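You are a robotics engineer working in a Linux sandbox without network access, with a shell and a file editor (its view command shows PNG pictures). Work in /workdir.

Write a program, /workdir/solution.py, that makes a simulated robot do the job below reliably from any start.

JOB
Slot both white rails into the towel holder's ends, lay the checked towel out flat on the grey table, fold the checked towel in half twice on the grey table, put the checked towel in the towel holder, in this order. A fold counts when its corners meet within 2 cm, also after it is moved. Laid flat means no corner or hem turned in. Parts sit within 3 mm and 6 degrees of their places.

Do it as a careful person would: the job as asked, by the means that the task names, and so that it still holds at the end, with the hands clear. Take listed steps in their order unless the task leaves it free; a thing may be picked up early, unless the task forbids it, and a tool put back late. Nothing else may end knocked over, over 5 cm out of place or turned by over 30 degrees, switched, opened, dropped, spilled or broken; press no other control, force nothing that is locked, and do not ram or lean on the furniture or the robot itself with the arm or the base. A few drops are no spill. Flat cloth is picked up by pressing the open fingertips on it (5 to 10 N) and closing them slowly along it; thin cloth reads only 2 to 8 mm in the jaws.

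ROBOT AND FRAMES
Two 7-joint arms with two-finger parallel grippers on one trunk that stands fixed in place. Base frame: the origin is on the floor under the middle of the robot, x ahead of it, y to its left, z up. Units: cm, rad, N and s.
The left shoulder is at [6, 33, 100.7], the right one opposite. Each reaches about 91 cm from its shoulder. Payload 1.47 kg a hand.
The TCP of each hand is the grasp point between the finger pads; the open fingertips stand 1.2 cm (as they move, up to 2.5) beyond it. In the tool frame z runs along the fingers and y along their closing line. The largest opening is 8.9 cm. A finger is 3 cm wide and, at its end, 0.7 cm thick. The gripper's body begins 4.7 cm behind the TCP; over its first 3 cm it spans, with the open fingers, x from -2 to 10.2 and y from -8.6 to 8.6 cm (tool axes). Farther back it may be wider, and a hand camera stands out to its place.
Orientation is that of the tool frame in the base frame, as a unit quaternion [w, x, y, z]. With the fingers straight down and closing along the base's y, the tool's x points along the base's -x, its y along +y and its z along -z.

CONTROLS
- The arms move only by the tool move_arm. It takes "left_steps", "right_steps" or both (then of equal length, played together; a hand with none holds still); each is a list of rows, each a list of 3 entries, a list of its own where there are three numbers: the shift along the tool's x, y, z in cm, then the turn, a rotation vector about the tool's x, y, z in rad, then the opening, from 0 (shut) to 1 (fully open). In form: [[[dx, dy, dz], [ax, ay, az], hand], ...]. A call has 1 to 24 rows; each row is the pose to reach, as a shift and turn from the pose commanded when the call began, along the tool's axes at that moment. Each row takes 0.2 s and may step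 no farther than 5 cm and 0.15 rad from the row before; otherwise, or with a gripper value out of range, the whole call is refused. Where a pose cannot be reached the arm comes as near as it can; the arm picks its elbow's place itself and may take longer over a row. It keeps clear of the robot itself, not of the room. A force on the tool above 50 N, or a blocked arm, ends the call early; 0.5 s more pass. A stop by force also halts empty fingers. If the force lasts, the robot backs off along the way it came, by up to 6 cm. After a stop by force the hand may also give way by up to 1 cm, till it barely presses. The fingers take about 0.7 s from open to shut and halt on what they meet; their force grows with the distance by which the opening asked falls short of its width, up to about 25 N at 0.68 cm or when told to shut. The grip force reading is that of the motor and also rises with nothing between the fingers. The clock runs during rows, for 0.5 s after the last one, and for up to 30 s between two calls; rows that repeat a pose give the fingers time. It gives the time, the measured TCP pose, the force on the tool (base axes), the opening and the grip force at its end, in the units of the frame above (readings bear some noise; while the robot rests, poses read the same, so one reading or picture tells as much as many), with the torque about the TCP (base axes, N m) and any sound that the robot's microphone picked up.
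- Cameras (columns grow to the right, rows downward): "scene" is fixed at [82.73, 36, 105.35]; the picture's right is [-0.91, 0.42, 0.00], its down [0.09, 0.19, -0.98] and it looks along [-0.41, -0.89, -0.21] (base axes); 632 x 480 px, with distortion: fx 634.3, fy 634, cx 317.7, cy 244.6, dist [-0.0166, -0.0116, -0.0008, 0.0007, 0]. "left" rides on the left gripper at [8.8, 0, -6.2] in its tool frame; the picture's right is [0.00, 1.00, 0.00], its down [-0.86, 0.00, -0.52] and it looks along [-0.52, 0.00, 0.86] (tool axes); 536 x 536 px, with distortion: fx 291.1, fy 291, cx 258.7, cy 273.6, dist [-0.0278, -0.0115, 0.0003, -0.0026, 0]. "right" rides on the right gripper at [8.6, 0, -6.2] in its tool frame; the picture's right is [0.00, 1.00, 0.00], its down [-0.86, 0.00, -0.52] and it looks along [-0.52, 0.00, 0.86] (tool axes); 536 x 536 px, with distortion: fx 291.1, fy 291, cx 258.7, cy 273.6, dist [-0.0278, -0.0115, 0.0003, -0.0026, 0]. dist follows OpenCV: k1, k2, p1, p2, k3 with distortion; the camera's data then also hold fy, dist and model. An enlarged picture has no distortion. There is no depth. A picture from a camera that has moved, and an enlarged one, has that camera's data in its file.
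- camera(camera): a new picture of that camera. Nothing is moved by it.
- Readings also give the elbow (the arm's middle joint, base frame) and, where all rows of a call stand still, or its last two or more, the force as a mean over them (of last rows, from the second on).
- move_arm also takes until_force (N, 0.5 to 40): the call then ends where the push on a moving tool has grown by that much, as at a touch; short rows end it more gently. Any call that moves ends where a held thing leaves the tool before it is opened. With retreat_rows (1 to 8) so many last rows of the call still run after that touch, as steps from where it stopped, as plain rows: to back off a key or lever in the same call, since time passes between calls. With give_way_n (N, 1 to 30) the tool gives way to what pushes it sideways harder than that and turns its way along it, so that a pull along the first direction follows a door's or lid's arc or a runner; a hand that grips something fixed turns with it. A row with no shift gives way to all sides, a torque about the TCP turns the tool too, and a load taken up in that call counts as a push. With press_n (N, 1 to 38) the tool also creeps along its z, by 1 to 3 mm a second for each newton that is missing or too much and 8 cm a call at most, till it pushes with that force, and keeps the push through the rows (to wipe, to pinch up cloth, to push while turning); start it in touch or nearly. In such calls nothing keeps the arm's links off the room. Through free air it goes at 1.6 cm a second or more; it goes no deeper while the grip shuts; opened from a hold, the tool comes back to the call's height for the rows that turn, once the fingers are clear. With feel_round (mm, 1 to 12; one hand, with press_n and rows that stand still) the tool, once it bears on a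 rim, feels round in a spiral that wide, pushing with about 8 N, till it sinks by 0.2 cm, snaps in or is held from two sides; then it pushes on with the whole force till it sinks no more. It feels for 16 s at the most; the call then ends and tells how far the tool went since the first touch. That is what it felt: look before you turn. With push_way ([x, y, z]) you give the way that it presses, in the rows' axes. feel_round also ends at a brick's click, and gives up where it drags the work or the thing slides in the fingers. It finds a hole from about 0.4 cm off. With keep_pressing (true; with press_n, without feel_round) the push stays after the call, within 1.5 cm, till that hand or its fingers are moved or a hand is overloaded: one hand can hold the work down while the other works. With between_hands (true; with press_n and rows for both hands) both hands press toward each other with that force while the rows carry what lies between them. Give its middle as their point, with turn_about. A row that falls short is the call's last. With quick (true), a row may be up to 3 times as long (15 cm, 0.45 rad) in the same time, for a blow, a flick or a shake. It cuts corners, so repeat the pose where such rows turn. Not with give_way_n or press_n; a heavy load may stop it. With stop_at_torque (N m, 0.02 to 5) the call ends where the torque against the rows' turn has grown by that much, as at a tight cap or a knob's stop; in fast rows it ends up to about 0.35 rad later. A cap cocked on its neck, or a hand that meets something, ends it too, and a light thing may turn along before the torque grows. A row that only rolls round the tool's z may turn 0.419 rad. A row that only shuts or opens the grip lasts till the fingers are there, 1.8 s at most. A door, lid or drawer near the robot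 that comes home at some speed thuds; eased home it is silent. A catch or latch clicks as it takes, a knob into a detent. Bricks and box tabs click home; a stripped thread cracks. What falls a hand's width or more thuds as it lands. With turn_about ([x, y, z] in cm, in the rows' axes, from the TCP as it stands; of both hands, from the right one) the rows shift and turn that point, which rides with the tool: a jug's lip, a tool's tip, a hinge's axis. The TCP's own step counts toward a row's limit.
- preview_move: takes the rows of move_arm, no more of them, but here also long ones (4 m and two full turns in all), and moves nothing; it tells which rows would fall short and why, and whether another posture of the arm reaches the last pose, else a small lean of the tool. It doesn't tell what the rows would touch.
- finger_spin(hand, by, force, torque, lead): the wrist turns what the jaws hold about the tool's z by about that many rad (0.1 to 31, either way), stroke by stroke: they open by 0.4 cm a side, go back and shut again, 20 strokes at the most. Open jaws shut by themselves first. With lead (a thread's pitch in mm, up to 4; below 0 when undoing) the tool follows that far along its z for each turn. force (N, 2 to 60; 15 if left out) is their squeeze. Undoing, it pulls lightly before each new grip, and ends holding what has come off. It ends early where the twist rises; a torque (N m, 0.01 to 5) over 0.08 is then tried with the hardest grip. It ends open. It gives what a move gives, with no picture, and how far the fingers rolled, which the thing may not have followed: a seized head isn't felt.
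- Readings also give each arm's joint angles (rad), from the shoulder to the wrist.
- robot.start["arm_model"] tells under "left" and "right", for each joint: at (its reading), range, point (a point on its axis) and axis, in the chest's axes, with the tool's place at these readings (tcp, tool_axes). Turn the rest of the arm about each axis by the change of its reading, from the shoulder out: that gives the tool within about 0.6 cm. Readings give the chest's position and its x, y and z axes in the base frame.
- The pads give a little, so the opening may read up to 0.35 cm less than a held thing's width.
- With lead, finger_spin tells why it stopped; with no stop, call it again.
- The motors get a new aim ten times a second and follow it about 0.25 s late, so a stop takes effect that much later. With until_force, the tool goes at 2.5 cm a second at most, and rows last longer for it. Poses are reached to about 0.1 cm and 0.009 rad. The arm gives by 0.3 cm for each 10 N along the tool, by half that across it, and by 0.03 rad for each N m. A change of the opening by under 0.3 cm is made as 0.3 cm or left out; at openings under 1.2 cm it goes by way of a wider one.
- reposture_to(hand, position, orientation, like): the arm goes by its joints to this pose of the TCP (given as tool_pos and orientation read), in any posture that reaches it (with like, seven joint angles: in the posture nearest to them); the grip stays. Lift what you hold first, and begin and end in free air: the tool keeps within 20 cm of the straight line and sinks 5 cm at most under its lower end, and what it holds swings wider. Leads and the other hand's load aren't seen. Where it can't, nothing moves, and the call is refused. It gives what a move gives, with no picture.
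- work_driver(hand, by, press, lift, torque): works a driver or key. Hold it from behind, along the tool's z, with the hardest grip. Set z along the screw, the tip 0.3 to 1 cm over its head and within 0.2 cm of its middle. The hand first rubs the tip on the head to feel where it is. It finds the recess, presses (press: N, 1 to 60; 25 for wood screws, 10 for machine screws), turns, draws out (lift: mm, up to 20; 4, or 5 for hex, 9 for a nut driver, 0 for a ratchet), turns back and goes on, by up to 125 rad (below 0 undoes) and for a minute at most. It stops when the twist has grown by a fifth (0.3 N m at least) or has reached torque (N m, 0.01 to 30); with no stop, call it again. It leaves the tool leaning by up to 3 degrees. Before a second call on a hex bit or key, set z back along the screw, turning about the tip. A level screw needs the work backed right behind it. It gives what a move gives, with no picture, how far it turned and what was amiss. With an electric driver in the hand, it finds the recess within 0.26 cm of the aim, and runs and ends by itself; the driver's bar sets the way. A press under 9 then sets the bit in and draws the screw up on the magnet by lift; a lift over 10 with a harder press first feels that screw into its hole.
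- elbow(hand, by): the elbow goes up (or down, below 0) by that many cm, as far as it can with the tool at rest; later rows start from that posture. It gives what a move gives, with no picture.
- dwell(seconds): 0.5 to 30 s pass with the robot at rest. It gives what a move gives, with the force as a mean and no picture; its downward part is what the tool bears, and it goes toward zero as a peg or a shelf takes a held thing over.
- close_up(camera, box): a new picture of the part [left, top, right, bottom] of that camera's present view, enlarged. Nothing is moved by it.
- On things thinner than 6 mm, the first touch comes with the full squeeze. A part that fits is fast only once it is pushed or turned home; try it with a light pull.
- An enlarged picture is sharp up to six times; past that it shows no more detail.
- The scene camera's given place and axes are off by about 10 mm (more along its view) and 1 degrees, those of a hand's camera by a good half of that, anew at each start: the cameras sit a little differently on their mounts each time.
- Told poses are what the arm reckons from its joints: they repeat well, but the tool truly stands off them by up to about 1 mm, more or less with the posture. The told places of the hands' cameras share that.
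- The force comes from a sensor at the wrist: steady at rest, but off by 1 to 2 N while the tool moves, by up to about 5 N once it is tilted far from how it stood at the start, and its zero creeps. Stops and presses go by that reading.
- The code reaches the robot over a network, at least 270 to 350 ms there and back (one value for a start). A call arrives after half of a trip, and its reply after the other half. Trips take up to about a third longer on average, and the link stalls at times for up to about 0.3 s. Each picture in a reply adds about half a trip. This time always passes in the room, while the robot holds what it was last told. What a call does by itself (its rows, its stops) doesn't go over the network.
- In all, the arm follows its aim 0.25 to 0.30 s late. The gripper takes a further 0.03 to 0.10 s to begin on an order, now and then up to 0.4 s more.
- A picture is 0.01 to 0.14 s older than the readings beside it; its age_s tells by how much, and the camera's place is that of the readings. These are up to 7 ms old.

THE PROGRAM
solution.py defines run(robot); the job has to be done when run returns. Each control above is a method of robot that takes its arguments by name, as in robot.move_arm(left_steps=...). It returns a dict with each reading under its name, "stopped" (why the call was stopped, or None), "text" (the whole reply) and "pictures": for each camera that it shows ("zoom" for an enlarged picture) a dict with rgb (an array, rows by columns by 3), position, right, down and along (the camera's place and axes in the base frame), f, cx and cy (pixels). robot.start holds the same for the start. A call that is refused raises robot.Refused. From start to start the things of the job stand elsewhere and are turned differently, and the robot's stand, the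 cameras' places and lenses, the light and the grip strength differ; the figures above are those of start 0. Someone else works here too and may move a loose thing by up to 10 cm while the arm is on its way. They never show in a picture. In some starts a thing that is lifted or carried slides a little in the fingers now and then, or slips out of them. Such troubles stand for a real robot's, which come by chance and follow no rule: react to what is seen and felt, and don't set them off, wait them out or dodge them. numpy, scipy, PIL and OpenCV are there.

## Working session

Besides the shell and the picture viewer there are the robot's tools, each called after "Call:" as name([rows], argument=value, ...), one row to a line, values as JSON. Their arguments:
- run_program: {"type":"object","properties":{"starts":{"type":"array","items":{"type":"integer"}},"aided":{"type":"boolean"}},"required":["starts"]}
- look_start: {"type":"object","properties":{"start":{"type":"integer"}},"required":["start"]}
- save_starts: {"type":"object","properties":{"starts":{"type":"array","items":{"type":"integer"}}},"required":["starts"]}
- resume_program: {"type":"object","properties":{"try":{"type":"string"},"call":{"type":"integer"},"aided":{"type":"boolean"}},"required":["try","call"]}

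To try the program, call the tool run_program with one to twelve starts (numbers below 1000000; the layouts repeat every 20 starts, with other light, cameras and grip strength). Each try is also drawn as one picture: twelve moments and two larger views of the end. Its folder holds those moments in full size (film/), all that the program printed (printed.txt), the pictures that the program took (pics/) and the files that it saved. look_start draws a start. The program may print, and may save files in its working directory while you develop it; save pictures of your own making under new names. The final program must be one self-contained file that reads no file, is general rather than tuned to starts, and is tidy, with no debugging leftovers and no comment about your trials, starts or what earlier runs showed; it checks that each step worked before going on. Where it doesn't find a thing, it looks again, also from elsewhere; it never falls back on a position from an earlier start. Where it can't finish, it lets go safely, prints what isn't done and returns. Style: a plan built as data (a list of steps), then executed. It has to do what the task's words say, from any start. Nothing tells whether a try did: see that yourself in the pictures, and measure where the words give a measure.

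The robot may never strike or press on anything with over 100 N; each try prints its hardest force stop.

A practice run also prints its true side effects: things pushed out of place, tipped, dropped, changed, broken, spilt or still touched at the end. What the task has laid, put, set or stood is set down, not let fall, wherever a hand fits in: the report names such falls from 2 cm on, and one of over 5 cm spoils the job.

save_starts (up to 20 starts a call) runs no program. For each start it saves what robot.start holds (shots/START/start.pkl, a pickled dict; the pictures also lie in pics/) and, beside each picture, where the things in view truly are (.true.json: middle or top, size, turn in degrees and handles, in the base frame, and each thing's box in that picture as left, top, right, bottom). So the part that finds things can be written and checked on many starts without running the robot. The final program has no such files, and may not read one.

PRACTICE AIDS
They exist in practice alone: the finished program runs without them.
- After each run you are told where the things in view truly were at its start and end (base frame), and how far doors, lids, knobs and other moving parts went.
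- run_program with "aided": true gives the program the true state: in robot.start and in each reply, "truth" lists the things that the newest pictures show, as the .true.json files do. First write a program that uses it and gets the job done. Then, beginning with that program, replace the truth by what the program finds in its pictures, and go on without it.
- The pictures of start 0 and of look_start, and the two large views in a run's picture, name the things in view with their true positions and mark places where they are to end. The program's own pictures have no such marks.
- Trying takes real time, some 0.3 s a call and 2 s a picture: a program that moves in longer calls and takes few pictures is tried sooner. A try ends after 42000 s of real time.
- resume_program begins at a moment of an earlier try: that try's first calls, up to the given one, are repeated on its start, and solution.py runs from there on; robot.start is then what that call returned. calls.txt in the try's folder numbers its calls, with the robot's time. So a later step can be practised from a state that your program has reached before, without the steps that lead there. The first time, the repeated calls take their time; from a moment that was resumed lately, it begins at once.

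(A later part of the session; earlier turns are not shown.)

Call:
run_program(starts=[336,337,338,339,340,341,342,343,344,345,346,347], aided=true)

```text
start 336: the program ran to its end; ended at 923 s after 339 calls; force stops 0; side effects: none; picture: runs/105_start336/film.png
truly, at the start (base frame, cm): towel holder middle [44.7, -53.3, 76.5], turned 93.0 degrees; white rail middle [44.9, -56.9, 76.9], turned -177.0 degrees; white rail middle [44.5, -49.7, 76.9], turned -177.0 degrees; checked towel middle [46.0, -15.2, 76.3], its own corners [[36.2, -16.8, 74.1], [42.9, -24.6, 74.9], [59.2, -6.7, 74.1], [40.2, -18.6, 78.7]], 18% lying open; grey table top [58.5, -28.0, 74.0], turned 90.0 degrees; towel holder top [44.7, -53.3, 74.8], turned 93.0 degrees
truly, at the end (base frame, cm): towel holder middle [44.7, -53.5, 76.5], turned 92.0 degrees; white rail middle [29.1, -54.2, 76.9], turned 93.0 degrees; white rail middle [60.2, -52.9, 76.9], turned 92.0 degrees; checked towel middle [43.4, -54.1, 75.3], its own corners [[54.3, -61.8, 75.4], [54.5, -62.2, 74.9], [55.3, -61.3, 74.9], [54.8, -61.3, 75.7]], 26% lying open; grey table top [58.5, -28.0, 74.0], turned 90.0 degrees
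Could not slot the first rail: stopped in row 8 (right hand): the held thing left the tool; the commanded pose is now the measured one.
Could not slot the second rail: stopped in row 6 (right hand): the held thing left the tool; the commanded pose is now the measured one.
Could not slot the second rail: stopped in row 3 (right hand): the held thing left the tool; the commanded pose is now the measured one.
Could not slot the second rail: stopped in row 7 (right hand): the held thing left the tool; the commanded pose is now the measured one.
Could not take it by a hem: no corner lies next to the held one.
[]

start 337: the program ran to its end; ended at 946 s after 345 calls; force stops 0; side effects: none; picture: runs/105_start337/film.png
truly, at the start (base frame, cm): towel holder middle [52.0, -41.1, 76.5], turned 90.0 degrees; white rail middle [52.0, -44.7, 76.9], turned -180.0 degrees; white rail middle [51.9, -37.5, 76.9], turned -180.0 degrees; checked towel middle [46.0, -5.1, 76.3], its own corners [[36.2, -6.8, 74.1], [42.9, -14.6, 74.9], [59.2, 3.3, 74.1], [40.2, -8.6, 78.7]], 18% lying open; grey table top [58.5, -18.0, 74.0], turned 90.0 degrees; towel holder top [52.0, -41.1, 74.8], turned 90.0 degrees
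truly, at the end (base frame, cm): towel holder middle [52.0, -41.2, 76.5], turned 90.0 degrees; white rail middle [36.5, -41.2, 76.9], turned 90.0 degrees; white rail middle [67.6, -41.2, 76.9], turned 90.0 degrees; checked towel middle [57.4, -5.5, 75.2], its own corners [[35.7, -1.3, 74.7], [40.8, 1.6, 76.6], [67.9, -4.6, 76.2], [66.8, 5.7, 75.3]], 30% lying open; grey table top [58.5, -18.0, 74.0], turned 90.0 degrees; towel holder top [52.0, -41.2, 74.8], turned 90.0 degrees; laundry tub middle [52.3, 28.8, 78.2], turned -66.0 degrees
Could not see that it lies folded in the holder: the towel's corners do not meet.
Could not see that it lies folded in the holder: the towel's corners do not meet.
Could not take it by a hem: no corner lies next to the held one.
time cap

start 338: the program ran to its end; ended at 865 s after 309 calls; force stops 0; side effects: none; picture: runs/105_start338/film.png
truly, at the start (base frame, cm): towel holder middle [50.9, -49.9, 76.5], turned 121.0 degrees; white rail middle [52.7, -53.0, 76.9], turned -149.0 degrees; white rail middle [49.0, -46.9, 76.9], turned -149.0 degrees; checked towel middle [51.0, -10.2, 76.3], its own corners [[41.2, -11.8, 74.1], [47.9, -19.6, 74.9], [64.2, -1.7, 74.1], [45.2, -13.6, 78.7]], 18% lying open; grey table top [63.5, -23.0, 74.0], turned 90.0 degrees; towel holder top [50.9, -49.9, 74.8], turned 121.0 degrees
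truly, at the end (base frame, cm): towel holder middle [51.0, -49.9, 76.5], turned 121.0 degrees; white rail middle [37.7, -57.9, 76.9], turned 121.0 degrees; white rail middle [64.4, -41.9, 76.9], turned 121.0 degrees; checked towel middle [55.3, -3.0, 74.4], its own corners [[66.5, 5.6, 74.1], [63.0, 8.0, 74.1], [62.6, 8.7, 74.1], [62.7, 8.2, 74.4]], 28% lying open; grey table top [63.5, -23.0, 74.0], turned 90.0 degrees; towel holder top [51.0, -49.9, 74.8], turned 121.0 degrees
Could not slot the first rail: stopped in row 10 (right hand): the held thing left the tool; the commanded pose is now the measured one.
Could not lay the towel flat: the towel's far hem does not lie open.
Could not see that the second fold meets: the towel's corners do not meet.
Could not see that the second fold meets: the towel's corners do not meet.
time cap

start 339: the program ran to its end; ended at 1464 s after 517 calls; force stops 0; side effects: none; picture: runs/105_start339/film.png
truly, at the start (base frame, cm): towel holder middle [47.1, -39.7, 76.5], turned -130.0 degrees; white rail middle [49.4, -36.9, 76.9], turned -40.0 degrees; white rail middle [44.8, -42.5, 76.9], turned -40.0 degrees; checked towel middle [51.0, -5.2, 76.3], its own corners [[41.2, -6.8, 74.1], [47.9, -14.6, 74.9], [64.2, 3.3, 74.1], [45.2, -8.6, 78.7]], 18% lying open; grey table top [63.5, -18.0, 74.0], turned 90.0 degrees; towel holder top [47.1, -39.7, 74.8], turned -130.0 degrees; laundry tub middle [58.5, 35.0, 78.2], turned -79.0 degrees
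truly, at the end (base frame, cm): towel holder middle [46.7, -40.3, 76.5], turned -129.0 degrees; white rail middle [34.7, -30.3, 76.9], turned 51.0 degrees; white rail middle [58.8, -50.1, 76.9], turned 51.0 degrees; checked towel middle [55.2, -1.4, 74.4], its own corners [[65.4, 7.9, 75.9], [63.6, 7.3, 75.0], [63.0, 9.7, 74.3], [62.9, 9.7, 75.0]], 28% lying open; grey table top [63.5, -18.0, 74.0], turned 90.0 degrees; towel holder top [46.7, -40.3, 74.8], turned -129.0 degrees; laundry tub middle [58.5, 35.0, 78.2], turned -79.0 degrees
Could not slot the first rail: stopped in row 15 (right hand): the held thing left the tool; the commanded pose is now the measured one.
Could not see that it lies folded in the holder: the towel's corners do not meet.
Could not see that it lies folded in the holder: the towel's corners do not meet.
Could not see that the second fold meets: the towel's corners do not meet.
Could not see that the second fold meets: the towel's corners do not meet.
time cap

start 340: the program ran to its end; ended at 827 s after 289 calls; force stops 0; side effects: none; picture: runs/105_start340/film.png
truly, at the start (base frame, cm): towel holder middle [51.0, -52.2, 76.5], turned -93.0 degrees; white rail middle [51.2, -48.6, 76.9], turned -3.0 degrees; white rail middle [50.8, -55.8, 76.9], turned -3.0 degrees; checked towel middle [56.0, -15.1, 76.3], its own corners [[46.2, -16.8, 74.1], [52.9, -24.6, 74.9], [69.2, -6.7, 74.1], [50.2, -18.6, 78.7]], 18% lying open; grey table top [68.5, -28.0, 74.0], turned 90.0 degrees; towel holder top [51.0, -52.2, 74.8], turned -93.0 degrees; laundry tub middle [60.1, 22.3, 78.2], turned -87.0 degrees
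truly, at the end (base frame, cm): towel holder middle [51.1, -52.3, 76.5], turned -93.0 degrees; white rail middle [66.7, -53.1, 76.9], turned -94.0 degrees; white rail middle [35.7, -51.3, 76.9], turned -93.0 degrees; checked towel middle [67.6, -11.0, 75.2], its own corners [[75.8, -11.6, 74.1], [73.8, -12.9, 74.3], [77.2, -10.5, 74.1], [75.3, -14.1, 74.1]], 20% lying open; grey table top [68.5, -28.0, 74.0], turned 90.0 degrees; towel holder top [51.1, -52.3, 74.8], turned -93.0 degrees
Could not fold it in half again: stopped in row 1 (left hand): the arm was blocked (arm near the other arm); the commanded pose is now the measured one.
time cap

start 341: the program ran to its end; ended at 591 s after 224 calls; force stops 0; side effects: none; picture: runs/105_start341/film.png
truly, at the start (base frame, cm): towel holder middle [42.1, -55.4, 76.5], turned 78.0 degrees; white rail middle [41.3, -58.9, 76.9], turned 168.0 degrees; white rail middle [42.8, -51.9, 76.9], turned 168.0 degrees; checked towel middle [46.0, -20.2, 76.3], its own corners [[36.2, -21.8, 74.1], [42.9, -29.6, 74.9], [59.2, -11.7, 74.1], [40.2, -23.6, 78.7]], 18% lying open; grey table top [58.5, -33.0, 74.0], turned 90.0 degrees; towel holder top [42.1, -55.4, 74.8], turned 78.0 degrees; laundry tub middle [48.2, 17.4, 78.2], turned -79.0 degrees
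truly, at the end (base frame, cm): towel holder middle [42.2, -55.4, 76.5], turned 78.0 degrees; white rail middle [27.0, -52.3, 76.9], turned 78.0 degrees; white rail middle [57.5, -58.6, 76.9], turned 78.0 degrees; checked towel middle [40.9, -55.9, 75.3], its own corners [[49.3, -66.1, 76.1], [50.6, -65.8, 75.1], [49.2, -66.7, 75.0], [48.9, -66.4, 76.1]], 26% lying open; grey table top [58.5, -33.0, 74.0], turned 90.0 degrees; towel holder top [42.2, -55.4, 74.8], turned 78.0 degrees; laundry tub middle [48.2, 17.4, 78.2], turned -79.0 degrees
[]

start 342: the program ran to its end; ended at 748 s after 302 calls; force stops 0; side effects: none; picture: runs/105_start342/film.png
truly, at the start (base frame, cm): towel holder middle [44.3, -49.7, 76.5], turned 161.0 degrees; white rail middle [47.8, -50.9, 76.9], turned -109.0 degrees; white rail middle [40.9, -48.6, 76.9], turned -109.0 degrees; checked towel middle [51.0, -15.2, 76.3], its own corners [[41.2, -16.8, 74.1], [47.9, -24.6, 74.9], [64.2, -6.7, 74.1], [45.2, -18.6, 78.7]], 18% lying open; grey table top [63.5, -28.0, 74.0], turned 90.0 degrees; towel holder top [44.3, -49.7, 74.8], turned 161.0 degrees
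truly, at the end (base frame, cm): towel holder middle [44.5, -49.6, 76.5], turned 162.0 degrees; white rail middle [49.3, -34.9, 76.9], turned 162.0 degrees; white rail middle [39.7, -64.4, 76.9], turned -18.0 degrees; checked towel middle [45.1, -51.1, 75.3], its own corners [[56.5, -44.0, 75.6], [56.2, -42.6, 75.4], [57.0, -44.2, 75.2], [56.7, -44.5, 75.4]], 26% lying open; grey table top [63.5, -28.0, 74.0], turned 90.0 degrees; towel holder top [44.5, -49.6, 74.8], turned 162.0 degrees
Could not slot the first rail: the rail does not go into its slot.
Could not slot the first rail: stopped in row 7 (right hand): the held thing left the tool; the commanded pose is now the measured one.
Could not slot the second rail: stopped in row 5 (right hand): the held thing left the tool; the commanded pose is now the measured one.
[]

start 343: the program ran to its end; ended at 839 s after 302 calls; force stops 0; side effects: none; picture: runs/105_start343/film.png
truly, at the start (base frame, cm): towel holder middle [49.5, -47.7, 76.5], turned 12.0 degrees; white rail middle [45.9, -48.4, 76.9], turned 102.0 degrees; white rail middle [53.0, -46.9, 76.9], turned 102.0 degrees; checked towel middle [46.0, -10.2, 76.3], its own corners [[36.2, -11.8, 74.1], [42.9, -19.6, 74.9], [59.2, -1.7, 74.1], [40.2, -13.6, 78.7]], 18% lying open; grey table top [58.5, -23.0, 74.0], turned 90.0 degrees; towel holder top [49.5, -47.7, 74.8], turned 12.0 degrees; laundry tub middle [49.3, 24.9, 78.2], turned -104.0 degrees
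truly, at the end (base frame, cm): towel holder middle [45.5, -49.7, 76.5], turned 26.0 degrees; white rail middle [52.2, -63.7, 76.9], turned -154.0 degrees; white rail middle [38.7, -35.7, 76.9], turned -154.0 degrees; checked towel middle [57.3, -9.1, 75.7], its own corners [[69.6, -5.3, 74.4], [53.8, -5.1, 77.0], [39.6, -7.5, 74.2], [44.8, -4.6, 74.3]], 24% lying open; grey table top [58.5, -23.0, 74.0], turned 90.0 degrees; towel holder top [45.5, -49.7, 74.8], turned 26.0 degrees; laundry tub middle [49.3, 24.9, 78.2], turned -104.0 degrees
Could not see that it lies folded in the holder: the towel's corners do not meet.
Could not see that it lies folded in the holder: the towel's corners do not meet.
Could not take the opposite corner: the towel does not hang from a corner.
time cap

start 344: the program ran to its end; ended at 650 s after 242 calls; force stops 0; side effects: none; picture: runs/105_start344/film.png
truly, at the start (base frame, cm): towel holder middle [43.1, -46.6, 76.5], turned 74.0 degrees; white rail middle [42.1, -50.1, 76.9], turned 164.0 degrees; white rail middle [44.1, -43.2, 76.9], turned 164.0 degrees; checked towel middle [46.0, -5.2, 76.3], its own corners [[36.2, -6.8, 74.1], [42.9, -14.6, 74.9], [59.2, 3.3, 74.1], [40.2, -8.6, 78.7]], 18% lying open; grey table top [58.5, -18.0, 74.0], turned 90.0 degrees; towel holder top [43.1, -46.6, 74.8], turned 74.0 degrees
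truly, at the end (base frame, cm): towel holder middle [43.1, -46.6, 76.5], turned 74.0 degrees; white rail middle [28.1, -42.4, 76.9], turned 74.0 degrees; white rail middle [58.1, -50.9, 76.9], turned 74.0 degrees; checked towel middle [41.8, -47.1, 75.1], its own corners [[50.6, -57.5, 75.6], [51.2, -57.5, 74.9], [50.4, -57.9, 74.9], [50.2, -58.0, 75.0]], 26% lying open; grey table top [58.5, -18.0, 74.0], turned 90.0 degrees
truly, parts that move: window handle turns from 0 (shut) to 90 (open) degrees: 0 at the start, 0 to 0 on the way, 0 at the end
[]

start 345: the program ran to its end; ended at 669 s after 255 calls; force stops 0; side effects: none; picture: runs/105_start345/film.png
truly, at the start (base frame, cm): towel holder middle [48.4, -42.4, 76.5], turned 83.0 degrees; white rail middle [48.0, -46.0, 76.9], turned 173.0 degrees; white rail middle [48.8, -38.9, 76.9], turned 173.0 degrees; checked towel middle [56.0, -10.1, 76.3], its own corners [[46.2, -11.8, 74.1], [52.9, -19.6, 74.9], [69.2, -1.7, 74.1], [50.2, -13.6, 78.7]], 18% lying open; grey table top [68.5, -23.0, 74.0], turned 90.0 degrees; towel holder top [48.4, -42.4, 74.8], turned 83.0 degrees
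truly, at the end (base frame, cm): towel holder middle [48.4, -42.4, 76.5], turned 83.0 degrees; white rail middle [33.0, -40.6, 76.9], turned 83.0 degrees; white rail middle [63.8, -44.3, 76.9], turned 83.0 degrees; checked towel middle [47.2, -43.0, 75.2], its own corners [[57.1, -52.1, 75.9], [57.6, -51.8, 74.9], [57.3, -52.6, 75.0], [56.7, -52.8, 75.1]], 25% lying open; grey table top [68.5, -23.0, 74.0], turned 90.0 degrees; towel holder top [48.4, -42.4, 74.8], turned 83.0 degrees
Could not slot the second rail: stopped in row 18 (right hand): the held thing left the tool; the commanded pose is now the measured one.
Could not slot the second rail: stopped in row 1 (right hand): the held thing left the tool; the commanded pose is now the measured one.
[]

start 346: the program ran to its end; ended at 936 s after 327 calls; force stops 0; side effects: none; picture: runs/105_start346/film.png
truly, at the start (base frame, cm): towel holder middle [47.6, -45.7, 76.5], turned 161.0 degrees; white rail middle [51.0, -46.9, 76.9], turned -109.0 degrees; white rail middle [44.2, -44.5, 76.9], turned -109.0 degrees; checked towel middle [46.0, -10.2, 76.3], its own corners [[36.2, -11.8, 74.1], [42.9, -19.6, 74.9], [59.2, -1.7, 74.1], [40.2, -13.6, 78.7]], 18% lying open; grey table top [58.5, -23.0, 74.0], turned 90.0 degrees; towel holder top [47.6, -45.7, 74.8], turned 161.0 degrees; laundry tub middle [58.3, 28.5, 78.2], turned -65.0 degrees
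truly, at the end (base frame, cm): towel holder middle [47.7, -45.6, 76.5], turned 161.0 degrees; white rail middle [42.8, -60.3, 76.9], turned 161.0 degrees; white rail middle [52.8, -30.9, 76.9], turned 161.0 degrees; checked towel middle [57.7, -7.6, 76.0], its own corners [[60.8, -10.7, 74.1], [60.1, -9.7, 74.1], [63.2, -8.2, 74.1], [60.4, -11.3, 74.1]], 19% lying open; grey table top [58.5, -23.0, 74.0], turned 90.0 degrees; towel holder top [47.7, -45.6, 74.8], turned 161.0 degrees
Could not pinch its new middle: the jaws do not catch the lower layer.
Could not fold it in half again: the lower layer has left the jaws.
time cap

start 347: the program ran to its end; ended at 668 s after 240 calls; force stops 0; side effects: none; picture: runs/105_start347/film.png
truly, at the start (base frame, cm): towel holder middle [59.2, -48.1, 76.5], turned -143.0 degrees; white rail middle [62.1, -45.9, 76.9], turned -53.0 degrees; white rail middle [56.3, -50.2, 76.9], turned -53.0 degrees; checked towel middle [61.0, -10.1, 76.3], its own corners [[51.2, -11.8, 74.1], [57.9, -19.6, 74.9], [74.2, -1.7, 74.1], [55.2, -13.6, 78.7]], 18% lying open; grey table top [73.5, -23.0, 74.0], turned 90.0 degrees; towel holder top [59.2, -48.1, 74.8], turned -143.0 degrees
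truly, at the end (base frame, cm): towel holder middle [59.2, -48.0, 76.5], turned -143.0 degrees; white rail middle [49.9, -35.5, 76.9], turned 37.0 degrees; white rail middle [68.7, -60.4, 76.9], turned 37.0 degrees; checked towel middle [59.5, -47.4, 75.2], its own corners [[59.1, -33.7, 75.5], [58.2, -33.8, 75.0], [60.0, -33.4, 74.9], [60.0, -33.7, 75.2]], 27% lying open; grey table top [73.5, -23.0, 74.0], turned 90.0 degrees; towel holder top [59.2, -48.0, 74.8], turned -143.0 degrees
[]
```

```bash
cd /workdir; python3 dev/hist.py 105 | cut -c1-260
```

```text
105_start336 r R1 !!<stopped in row 8 (right hand): the held thin> r R1 R2 !!<stopped in row 6 (right hand): the held thin> r R1 R2 !!<stopped in row 3 (right hand): the held thin> r R1 R2 !!<stopped in row 7 (right hand): the held thin> r R1 R2 
   C 312 (0.44) D (0.4) H s52 !!<no corner lies next to the held one> 
   C 433 (0.24) D (0.36) H s52 (0.8) (0.48) s27 LB F 616 (0.44,0.56) P1 718 (0.4,0.24) F1 c1 P2 778 (0.4) (0.6) F2 hold c2 slide scoop 879 (0.84) tow c3 {1.2} END 916
105_start337 r R1 R2 
   C 132 (0.36) D (0.16) (0.2) H s52 (0.2) s26 LB F 300 (0.4,0.2) P1 401 (0.32,0.23) F1 c1 {0.5} P2 458 (0.36) (0.43) F2 hold c2 {1.3} slide scoop 557 (1.31) (1.24) (0.76) tow c3 {2.0} !!<t.'s corners do not meet> c3 {2.0} !!<t.'s corners do not meet> 
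   C 665 (0.43) (0.0) (0.49) D (1.15) (0.68) (1.24) H s48 !!<no corner lies next to the held one>
105_start338 r R1 !!<stopped in row 10 (right hand): the held thi> r R1 R2 
   C 159 (0.2) D (0.24) H s52 (0.8) (0.4) s22 LB F 329 !!<t.'s far hem does not lie open> 
   C 349 (0.44) D (0.32) H s49 (0.6) s22 LB F 509 (0.32,0.28) flick P1 663 (0.28,0.28) F1 c1 {1.0} P2 723 (0.4) (0.28) (1.24) (0.4) F2 hold c2 {5.0} !!<t.'s corners do not meet> c2 {5.0} !!<t.'s corners do not meet>
105_start339 r R1 !!<stopped in row 15 (right hand): the held thi> r R1 R2 
   C 168 (0.36) D (0.24) H s52 (0.48) s27 LB F 325 (0.29,0.31) P1 462 (0.24,0.24) F1 c1 {0.7} P2 512 (0.36) (0.43) F2 hold c2 {1.6} slide scoop 603 (0.79) tow c3 {2.0} !!<t.'s corners do not meet> c3 {2.0} !!<t.'s corners do not meet> 
   C 658 (0.41) (0.24) D (0.55) H s52 (0.0) (0.0) (0.41) s23 LB F 938 (0.24,0.43) flick TURN (0.24,0.41) (0.19,0.19) P1 1272 (0.31,0.24) F1 c1 {3.1} P2 1326 (0.36) (1.27) (1.27) (0.48) F2 hold c2 {3.4} !!<t.'s corners do not meet> c2 {3.4} !!<t.'s corners do n
105_start340 r R1 R2 
   C 125 (0.44) D (0.2) H s52 (0.4) s30 LB F 272 (0.24,0.24) flick TURN (0.24,0.29) (0.24,0.11) (0.24,0.24) flick P1 689 (0.24,0.24) F1 c1 {2.5} P2 737 (0.4) (0.53) F2 !!<stopped in row 1 (left hand): the arm was bl>
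105_start341 r R1 R2 
   C 127 (0.24) D (0.16) (0.32) H s52 (0.6) s29 LB F 293 (0.32,0.4) P1 394 (0.24,0.24) F1 c1 {0.8} P2 441 (0.4) (0.48) F2 hold c2 {2.2} slide scoop 547 (0.76) tow c3 {2.1} END 584
105_start342 r R1 !!<the rail does not go into its slot> r R1 !!<stopped in row 7 (right hand): the held thin> r R1 R2 !!<stopped in row 5 (right hand): the held thin> r R1 R2 
   C 283 (0.23) D (0.2) H s52 (0.62) s26 LB F 433 (0.23,0.23) P1 554 (0.23,0.23) F1 c1 {0.4} P2 611 (0.35) (0.51) F2 hold c2 {1.1} slide scoop 704 (0.86) tow c3 {2.0} END 742
105_start343 r R1 R2 
   C 168 (0.51) D (0.24) H s52 (0.24) s29 LB F 311 (0.21,0.24) P1 406 (0.36,0.39) F1 c1 {0.6} P2 465 (0.36) (0.6) F2 hold c2 {1.2} slide scoop 568 (0.75) tow c3 {1.5} !!<t.'s corners do not meet> c3 {1.5} !!<t.'s corners do not meet> 
   C 625 (0.24) (0.15) (0.84) (0.24) D !!<t. does not hang from a corner>
105_start344 r R1 R2 
   C 133 (0.48) D (0.6) H s52 (0.24) s29 LB F 281 (0.2,0.44) flick flick P1 454 (0.4,0.24) F1 c1 {0.5} P2 512 (0.44) (0.56) F2 hold c2 {1.2} slide scoop 609 (0.88) tow c3 {1.1} END 644
105_start345 r R1 R2 !!<stopped in row 18 (right hand): the held thi> r R1 R2 !!<stopped in row 1 (right hand): the held thin> r R1 R2 
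   C 193 (0.24) D (0.41) H s52 (0.29) s25 LB F 343 (0.24,0.43) P1 471 (0.31,0.24) F1 c1 {0.5} P2 523 (0.36) (0.53) F2 hold c2 {1.4} slide scoop 628 (0.84) tow c3 {1.4} END 664
105_start346 r R1 R2 
   C 138 (0.32) D (0.0) (0.27) H s52 (0.32) s25 LB F 309 (0.27,0.32) flick TURN (0.27,0.27) (0.32,0.27) P1 643 (0.24,0.27) F1 c1 {2.3} P2 701 (0.41) (0.24) (0.24) (1.28) !!<the jaws do not catch the lower layer> c1 {2.3} P2 815 (0.41) (1.24) (1.12) (0.36) F2 !
105_start347 r R1 R2 
   C 139 (0.24) D (0.36) H s52 (0.24) s30 LB F 295 (0.0,0.52) (0.64,0.24) P1 432 (0.24,0.24) F1 c1 {0.9} P2 486 (0.4) (0.6) F2 hold c2 {2.0} slide scoop 588 (1.24) (0.76) tow c3 {1.8} END 660
```

```bash
cd /workdir; ls -la --time-style=full-iso runs/105_start339/{film.png,log.txt,solution.py} runs/105_start341/{film.png,solution.py} solution.py; for s in 337 339 341 342 343 344 345 347 336; do echo == $s; grep -n "^route\|^proud\|^spread\|^folded\|TRUTH.*pairs\|^in holder" runs/105_start$s/log.txt | awk '/route/{f=1} f' | grep -A3 "proud\|route" | grep -v "^--" | cut -c1-200 | tail -12; done
```

```text
-rw-r--r-- 1 agent agent 1052457 1970-01-01 00:00:00.000000000 +0000 runs/105_start339/film.png
-rw-r--r-- 1 agent agent   38738 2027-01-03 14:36:50.912017751 +0000 runs/105_start339/log.txt
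-rw-r--r-- 1 agent agent  124143 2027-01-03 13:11:12.732194038 +0000 runs/105_start339/solution.py
-rw-r--r-- 1 agent agent 1043654 1970-01-01 00:00:00.000000000 +0000 runs/105_start341/film.png
-rw-r--r-- 1 agent agent  124143 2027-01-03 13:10:42.837921926 +0000 runs/105_start341/solution.py
-rw-r--r-- 1 agent agent  124143 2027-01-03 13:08:53.315795151 +0000 solution.py
== 337
183:proud 0.04 0.93 lag 0
184:spread 1.09 stray white 0.0 [87.77 -7.53]
185:folded [23.4  16.75 23.6  17.11] 0.58 [23.88, 17.24] [ 72.96  -1.16  63.8  -22.69  79.08 -29.57  88.65  -8.  ]
186:   TRUTH [[-0.3, 0.1, 0.9], [-0.5, 0.3, 0.1], [0.4, 0.1, 0.2], [0.3, -0.6, 0.3]] [88.18 -7.92] 0.27 76.1 pairs [1.1 0.9 0.8 0.7 1.  1.2]
212:proud 0.91 0.99 lag 0.87
213:spread 2.33 stray white 0.1 [ 61.73 -49.34]
214:folded [23.35 16.17 23.07 17.85] 0.83 [24.36, 17.5] [ 62.2  -32.54  38.87 -33.52  39.51 -49.68  62.57 -50.39]
215:   TRUTH [[-0.5, 0.1, 1.8], [0.9, 0.8, 0.9], [0.3, -0.3, 1.0], [-0.6, -0.5, 1.1]] [ 62.12 -49.67] 0.26 76.7 pairs [0.9 1.3 1.8 0.9 1.2 2. ]
219:proud 0.79 1.11 lag 0.64
220:spread 2.21 stray white 0.06 [ 61.76 -49.22]
221:folded [23.33 16.13 23.06 17.83] 0.85 [24.22, 17.5] [ 62.19 -32.53  38.88 -33.53  39.5  -49.65  62.55 -50.35]
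222:   TRUTH [[-0.5, 0.1, 1.8], [0.9, 0.8, 0.9], [0.3, -0.3, 1.0], [-0.6, -0.5, 1.1]] [ 62.12 -49.67] 0.26 76.7 pairs [0.9 1.3 1.8 0.9 1.2 2. ]
== 339
219:proud 0.93 0.8 lag 1.31
220:spread 2.48 stray white 0.02 [ 45.28 -27.42]
221:folded [26.22 17.81 23.02 16.77] 0.72 [26.23, 17.77] [ 64.78 -44.2   45.44 -26.5   33.75 -39.93  51.56 -54.52]
222:   TRUTH [[0.0, -0.1, 1.7], [-1.2, -0.4, 1.3], [0.4, 0.4, 1.4], [0.7, 0.1, 1.5]] [ 45.37 -27.3 ] 0.27 78.1 pairs [0.8 1.8 1.3 0.4 0.7 2. ]
434:proud 0.61 2.64 lag 0
435:spread 3.36 stray white 0.0 [63.06  9.07]
436:folded [23.81 16.63 23.18 18.78] 0.82 [23.84, 19.04] [ 47.02  11.04  45.38 -12.71  61.96 -14.04  65.67   8.84]
437:   TRUTH [[1.7, -0.7, 1.9], [-0.1, -1.3, 1.0], [-0.7, 1.1, 0.3], [-0.8, 1.1, 1.0]] [63.73  8.65] 0.28 77.1 pairs [3.2 2.6 2.1 0.7 3.4 2.5]
443:proud 0.6 2.6 lag 0
444:spread 3.32 stray white 0.0 [63.07  9.05]
445:folded [23.79 16.58 23.25 18.8 ] 0.88 [23.83, 19.04] [ 47.01  10.99  45.41 -12.74  61.94 -14.09  65.68   8.86]
446:   TRUTH [[1.7, -0.7, 1.9], [-0.1, -1.3, 1.0], [-0.7, 1.1, 0.3], [-0.8, 1.1, 1.0]] [63.73  8.65] 0.28 77.1 pairs [3.2 2.6 2.1 0.7 3.4 2.5]
== 341
168:route [ 42.37 -55.26] -11.53 0.8 [ 76.62 -41.43] 1.98
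172:proud 0.2 0.82 lag 0.71
173:spread 1.64 stray white 0.0 [ 90.55 -41.14]
174:folded [23.23 16.48 23.4  17.45] 0.46 [23.86, 17.56] [ 81.09 -27.36  62.38 -41.13  71.56 -54.81  90.97 -41.75]
175:   TRUTH [[-0.1, -0.1, 1.1], [-0.1, 1.1, 0.1], [0.5, -0.3, 0.2], [-0.2, -0.7, 1.2]] [ 90.42 -41.6 ] 0.27 75.5 pairs [0.6 1.5 1.6 1.3 1.1 2.1]
191:proud 0.46 0.86 lag 0.95
192:spread 2.01 stray white 0.02 [ 49.71 -65.9 ]
193:folded [23.24 16.18 22.49 17.73] 0.8 [23.91, 17.62] [ 54.37 -49.71  31.66 -44.74  28.22 -60.55  49.81 -66.85]
194:   TRUTH [[-0.2, 0.2, 2.1], [1.1, 0.5, 1.1], [-0.3, -0.5, 1.0], [-0.6, -0.2, 2.1]] [ 49.5  -66.25] 0.26 77.0 pairs [0.5 1.7 1.7 1.2 1.3 2.1]
== 342
208:route [ 44.6  -49.88] 72.11 0.0 [ 54.74 -18.47] 0.0
212:proud 0.17 0.38 lag 0.58
213:spread 1.01 stray white 0.04 [66.07 -9.71]
214:folded [23.37 16.59 23.26 17.04] 0.43 [23.81, 17.19] [ 50.27  -4.48  43.48 -26.84  59.25 -32.    66.43  -9.88]
215:   TRUTH [[-0.1, -0.0, 0.7], [-0.3, 0.4, 0.2], [0.3, 0.2, 0.4], [0.1, -0.5, 0.5]] [66.   -9.57] 0.27 75.3 pairs [0.6 0.7 0.7 0.7 0.5 1. ]
231:proud 0.55 0.68 lag 1.16
232:spread 2.03 stray white 0.06 [ 56.59 -44.17]
233:folded [23.29 16.81 22.3  17.59] 0.82 [23.99, 17.63] [ 41.2  -37.06  32.73 -58.75  48.51 -64.53  57.34 -44.05]
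234:   TRUTH [[-0.1, -0.2, 1.6], [-0.4, 1.2, 1.4], [0.4, -0.4, 1.2], [0.1, -0.7, 1.4]] [ 56.6  -43.83] 0.26 77.0 pairs [0.6 1.8 1.4 0.5 0.7 2. ]
== 343
180:proud 0.02 0.7 lag 0.31
181:spread 1.06 stray white 0.0 [34.38 -4.64]
182:folded [23.51 17.25 23.54 16.55] 0.7 [23.89, 17.31] [ 44.01 -26.35  35.16  -4.57  19.24 -11.21  28.74 -32.75]
183:   TRUTH [[-0.2, 0.3, 0.9], [-0.6, -0.2, 0.1], [0.2, 0.2, 0.2], [0.6, -0.2, 0.4]] [35.   -4.97] 0.27 75.9 pairs [1.1 0.9 1.  0.6 0.8 1.2]
199:proud 0.19 0.88 lag 1.09
200:spread 2.06 stray white 0.0 [ 49.08 -37.19]
201:folded [24.96 17.75 22.88 16.87] 0.81 [26.17, 18.0] [ 59.42 -59.85  49.83 -36.8   33.43 -43.6   43.15 -64.31]
202:   TRUTH [[-0.2, 0.1, 1.8], [-0.8, 0.2, 1.0], [0.5, -0.1, 1.1], [0.6, -0.3, 1.3]] [ 49.73 -37.33] 0.26 78.0 pairs [1.  1.3 1.  0.3 1.  1.5]
206:proud 0.14 0.82 lag 1.18
207:spread 2.07 stray white 0.0 [ 49.12 -37.17]
208:folded [25.43 17.75 23.03 16.83] 0.66 [26.12, 17.78] [ 59.64 -60.32  49.84 -36.85  33.45 -43.65  43.33 -64.45]
209:   TRUTH [[-0.2, 0.1, 1.8], [-0.8, 0.2, 1.0], [0.5, -0.1, 1.1], [0.6, -0.3, 1.3]] [ 49.73 -37.33] 0.26 78.0 pairs [1.  1.3 1.  0.3 1.  1.5]
== 344
190:route [ 42.97 -46.61] -16.15 0.95 [ 76.54 -32.25] 2.77
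194:proud 0.18 0.75 lag 0.54
195:spread 1.39 stray white 0.0 [ 90.8  -30.85]
196:folded [23.37 16.61 23.75 17.36] 0.64 [23.9, 17.47] [ 80.38 -17.9   62.51 -32.95  72.66 -46.1   91.31 -31.39]
197:   TRUTH [[0.1, 0.2, 0.8], [-0.4, 0.5, 0.1], [0.1, -0.1, 0.2], [0.1, -0.6, 0.3]] [ 90.97 -31.1 ] 0.27 75.9 pairs [0.9 0.8 0.9 0.5 0.7 1.2]
213:proud 0.33 0.89 lag 0.49
214:spread 1.58 stray white 0.02 [ 50.43 -57.33]
215:folded [23.33 15.94 22.91 17.6 ] 0.74 [23.81, 17.46] [ 55.15 -41.4   32.46 -36.01  28.46 -51.44  50.31 -58.32]
216:   TRUTH [[-0.0, 0.2, 1.6], [0.6, 0.2, 0.9], [-0.2, -0.2, 0.9], [-0.4, -0.3, 1.0]] [ 50.6  -57.73] 0.26 76.4 pairs [0.9 0.9 0.9 0.2 0.8 1.1]
== 345
198:route [ 48.38 -42.41] -6.8 1.05 [ 77.45 -21.11] 3.41
202:proud 0.17 0.7 lag 0.19
203:spread 1.01 stray white 0.0 [ 90.66 -16.05]
204:folded [23.18 16.6  23.64 17.18] 0.58 [23.99, 17.25] [ 77.25  -6.54  63.98 -25.54  77.25 -35.51  91.26 -16.47]
205:   TRUTH [[-0.0, 0.1, 0.9], [-0.5, 0.5, 0.1], [0.3, 0.1, 0.3], [0.2, -0.7, 0.3]] [ 90.75 -16.3 ] 0.27 75.7 pairs [1.  1.  1.  0.8 0.7 1.5]
221:proud 0.24 0.88 lag 0.64
222:spread 1.66 stray white 0.0 [ 57.26 -51.9 ]
223:folded [23.32 16.41 22.42 17.62] 0.71 [24.16, 17.52] [ 59.99 -35.44  36.8  -32.93  35.1  -49.25  57.23 -52.84]
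224:   TRUTH [[-0.1, 0.2, 1.9], [0.4, 0.5, 0.9], [0.1, -0.3, 1.0], [-0.5, -0.5, 1.1]] [ 57.17 -52.33] 0.25 76.9 pairs [1.1 0.9 1.2 0.6 1.  1.4]
== 347
179:route [ 59.25 -48.05] 127.27 -0.35 [ 45.66 -14.66] 0.43
183:proud 0.02 1.02 lag 0
184:spread 1.19 stray white 0.0 [49.72 -1.04]
185:folded [23.57 17.36 23.18 16.49] 0.61 [24.05, 17.42] [ 57.02 -23.77  50.81  -1.03  34.11  -5.81  41.05 -27.92]
186:   TRUTH [[-0.1, 0.1, 0.7], [-1.1, 0.1, 0.2], [0.5, 0.1, 0.1], [0.8, -0.4, 0.4]] [50.35 -1.02] 0.27 76.0 pairs [1.1 1.7 1.1 0.6 0.9 2. ]
207:proud 0.28 1.19 lag 0.35
208:spread 1.78 stray white 0.0 [ 58.8  -34.08]
209:folded [23.28 17.77 23.46 16.39] 0.75 [23.94, 17.67] [ 72.92 -52.34  59.68 -33.19  45.31 -43.64  59.77 -62.11]
210:   TRUTH [[-0.2, -0.0, 1.5], [-1.1, -0.1, 1.0], [0.7, 0.3, 0.9], [0.7, -0.0, 1.2]] [ 59.33 -33.65] 0.27 76.4 pairs [0.9 1.8 1.  0.4 1.1 1.8]
== 336
249:route [ 44.49 -53.64] 2.41 0.45 [ 78.43 -40.1 ] 0.69
253:proud 0.16 0.49 lag 0.46
254:spread 1.01 stray white 0.0 [ 92.47 -41.66]
255:folded [23.24 16.65 23.33 17.08] 0.66 [23.85, 17.27] [ 84.7  -27.01  64.51 -38.52  72.23 -53.27  92.71 -42.09]
264:   TRUTH [[-0.1, -0.2, 3.6], [0.0, -0.4, 3.5], [0.0, 0.3, 3.5], [0.0, 0.5, 4.5]] [ 59.67 -59.65] 0.16 86.7 pairs [1.1 0.7 0.2 1.  0.5 1.3]
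270:proud 0.5 0.76 lag 0
271:spread 1.14 stray white 0.0 [ 54.61 -61.6 ]
272:folded [22.49 16.91 23.38 17.08] 1.05 [23.93, 17.37] [ 54.44 -45.3   31.94 -45.72  31.69 -62.63  55.07 -62.37]
273:   TRUTH [[-0.4, -0.1, 1.4], [-0.2, -0.5, 0.9], [0.6, 0.4, 0.9], [0.1, 0.4, 1.7]] [ 54.72 -61.65] 0.26 77.0 pairs [0.8 1.2 0.7 0.9 1.2 1.2]
```

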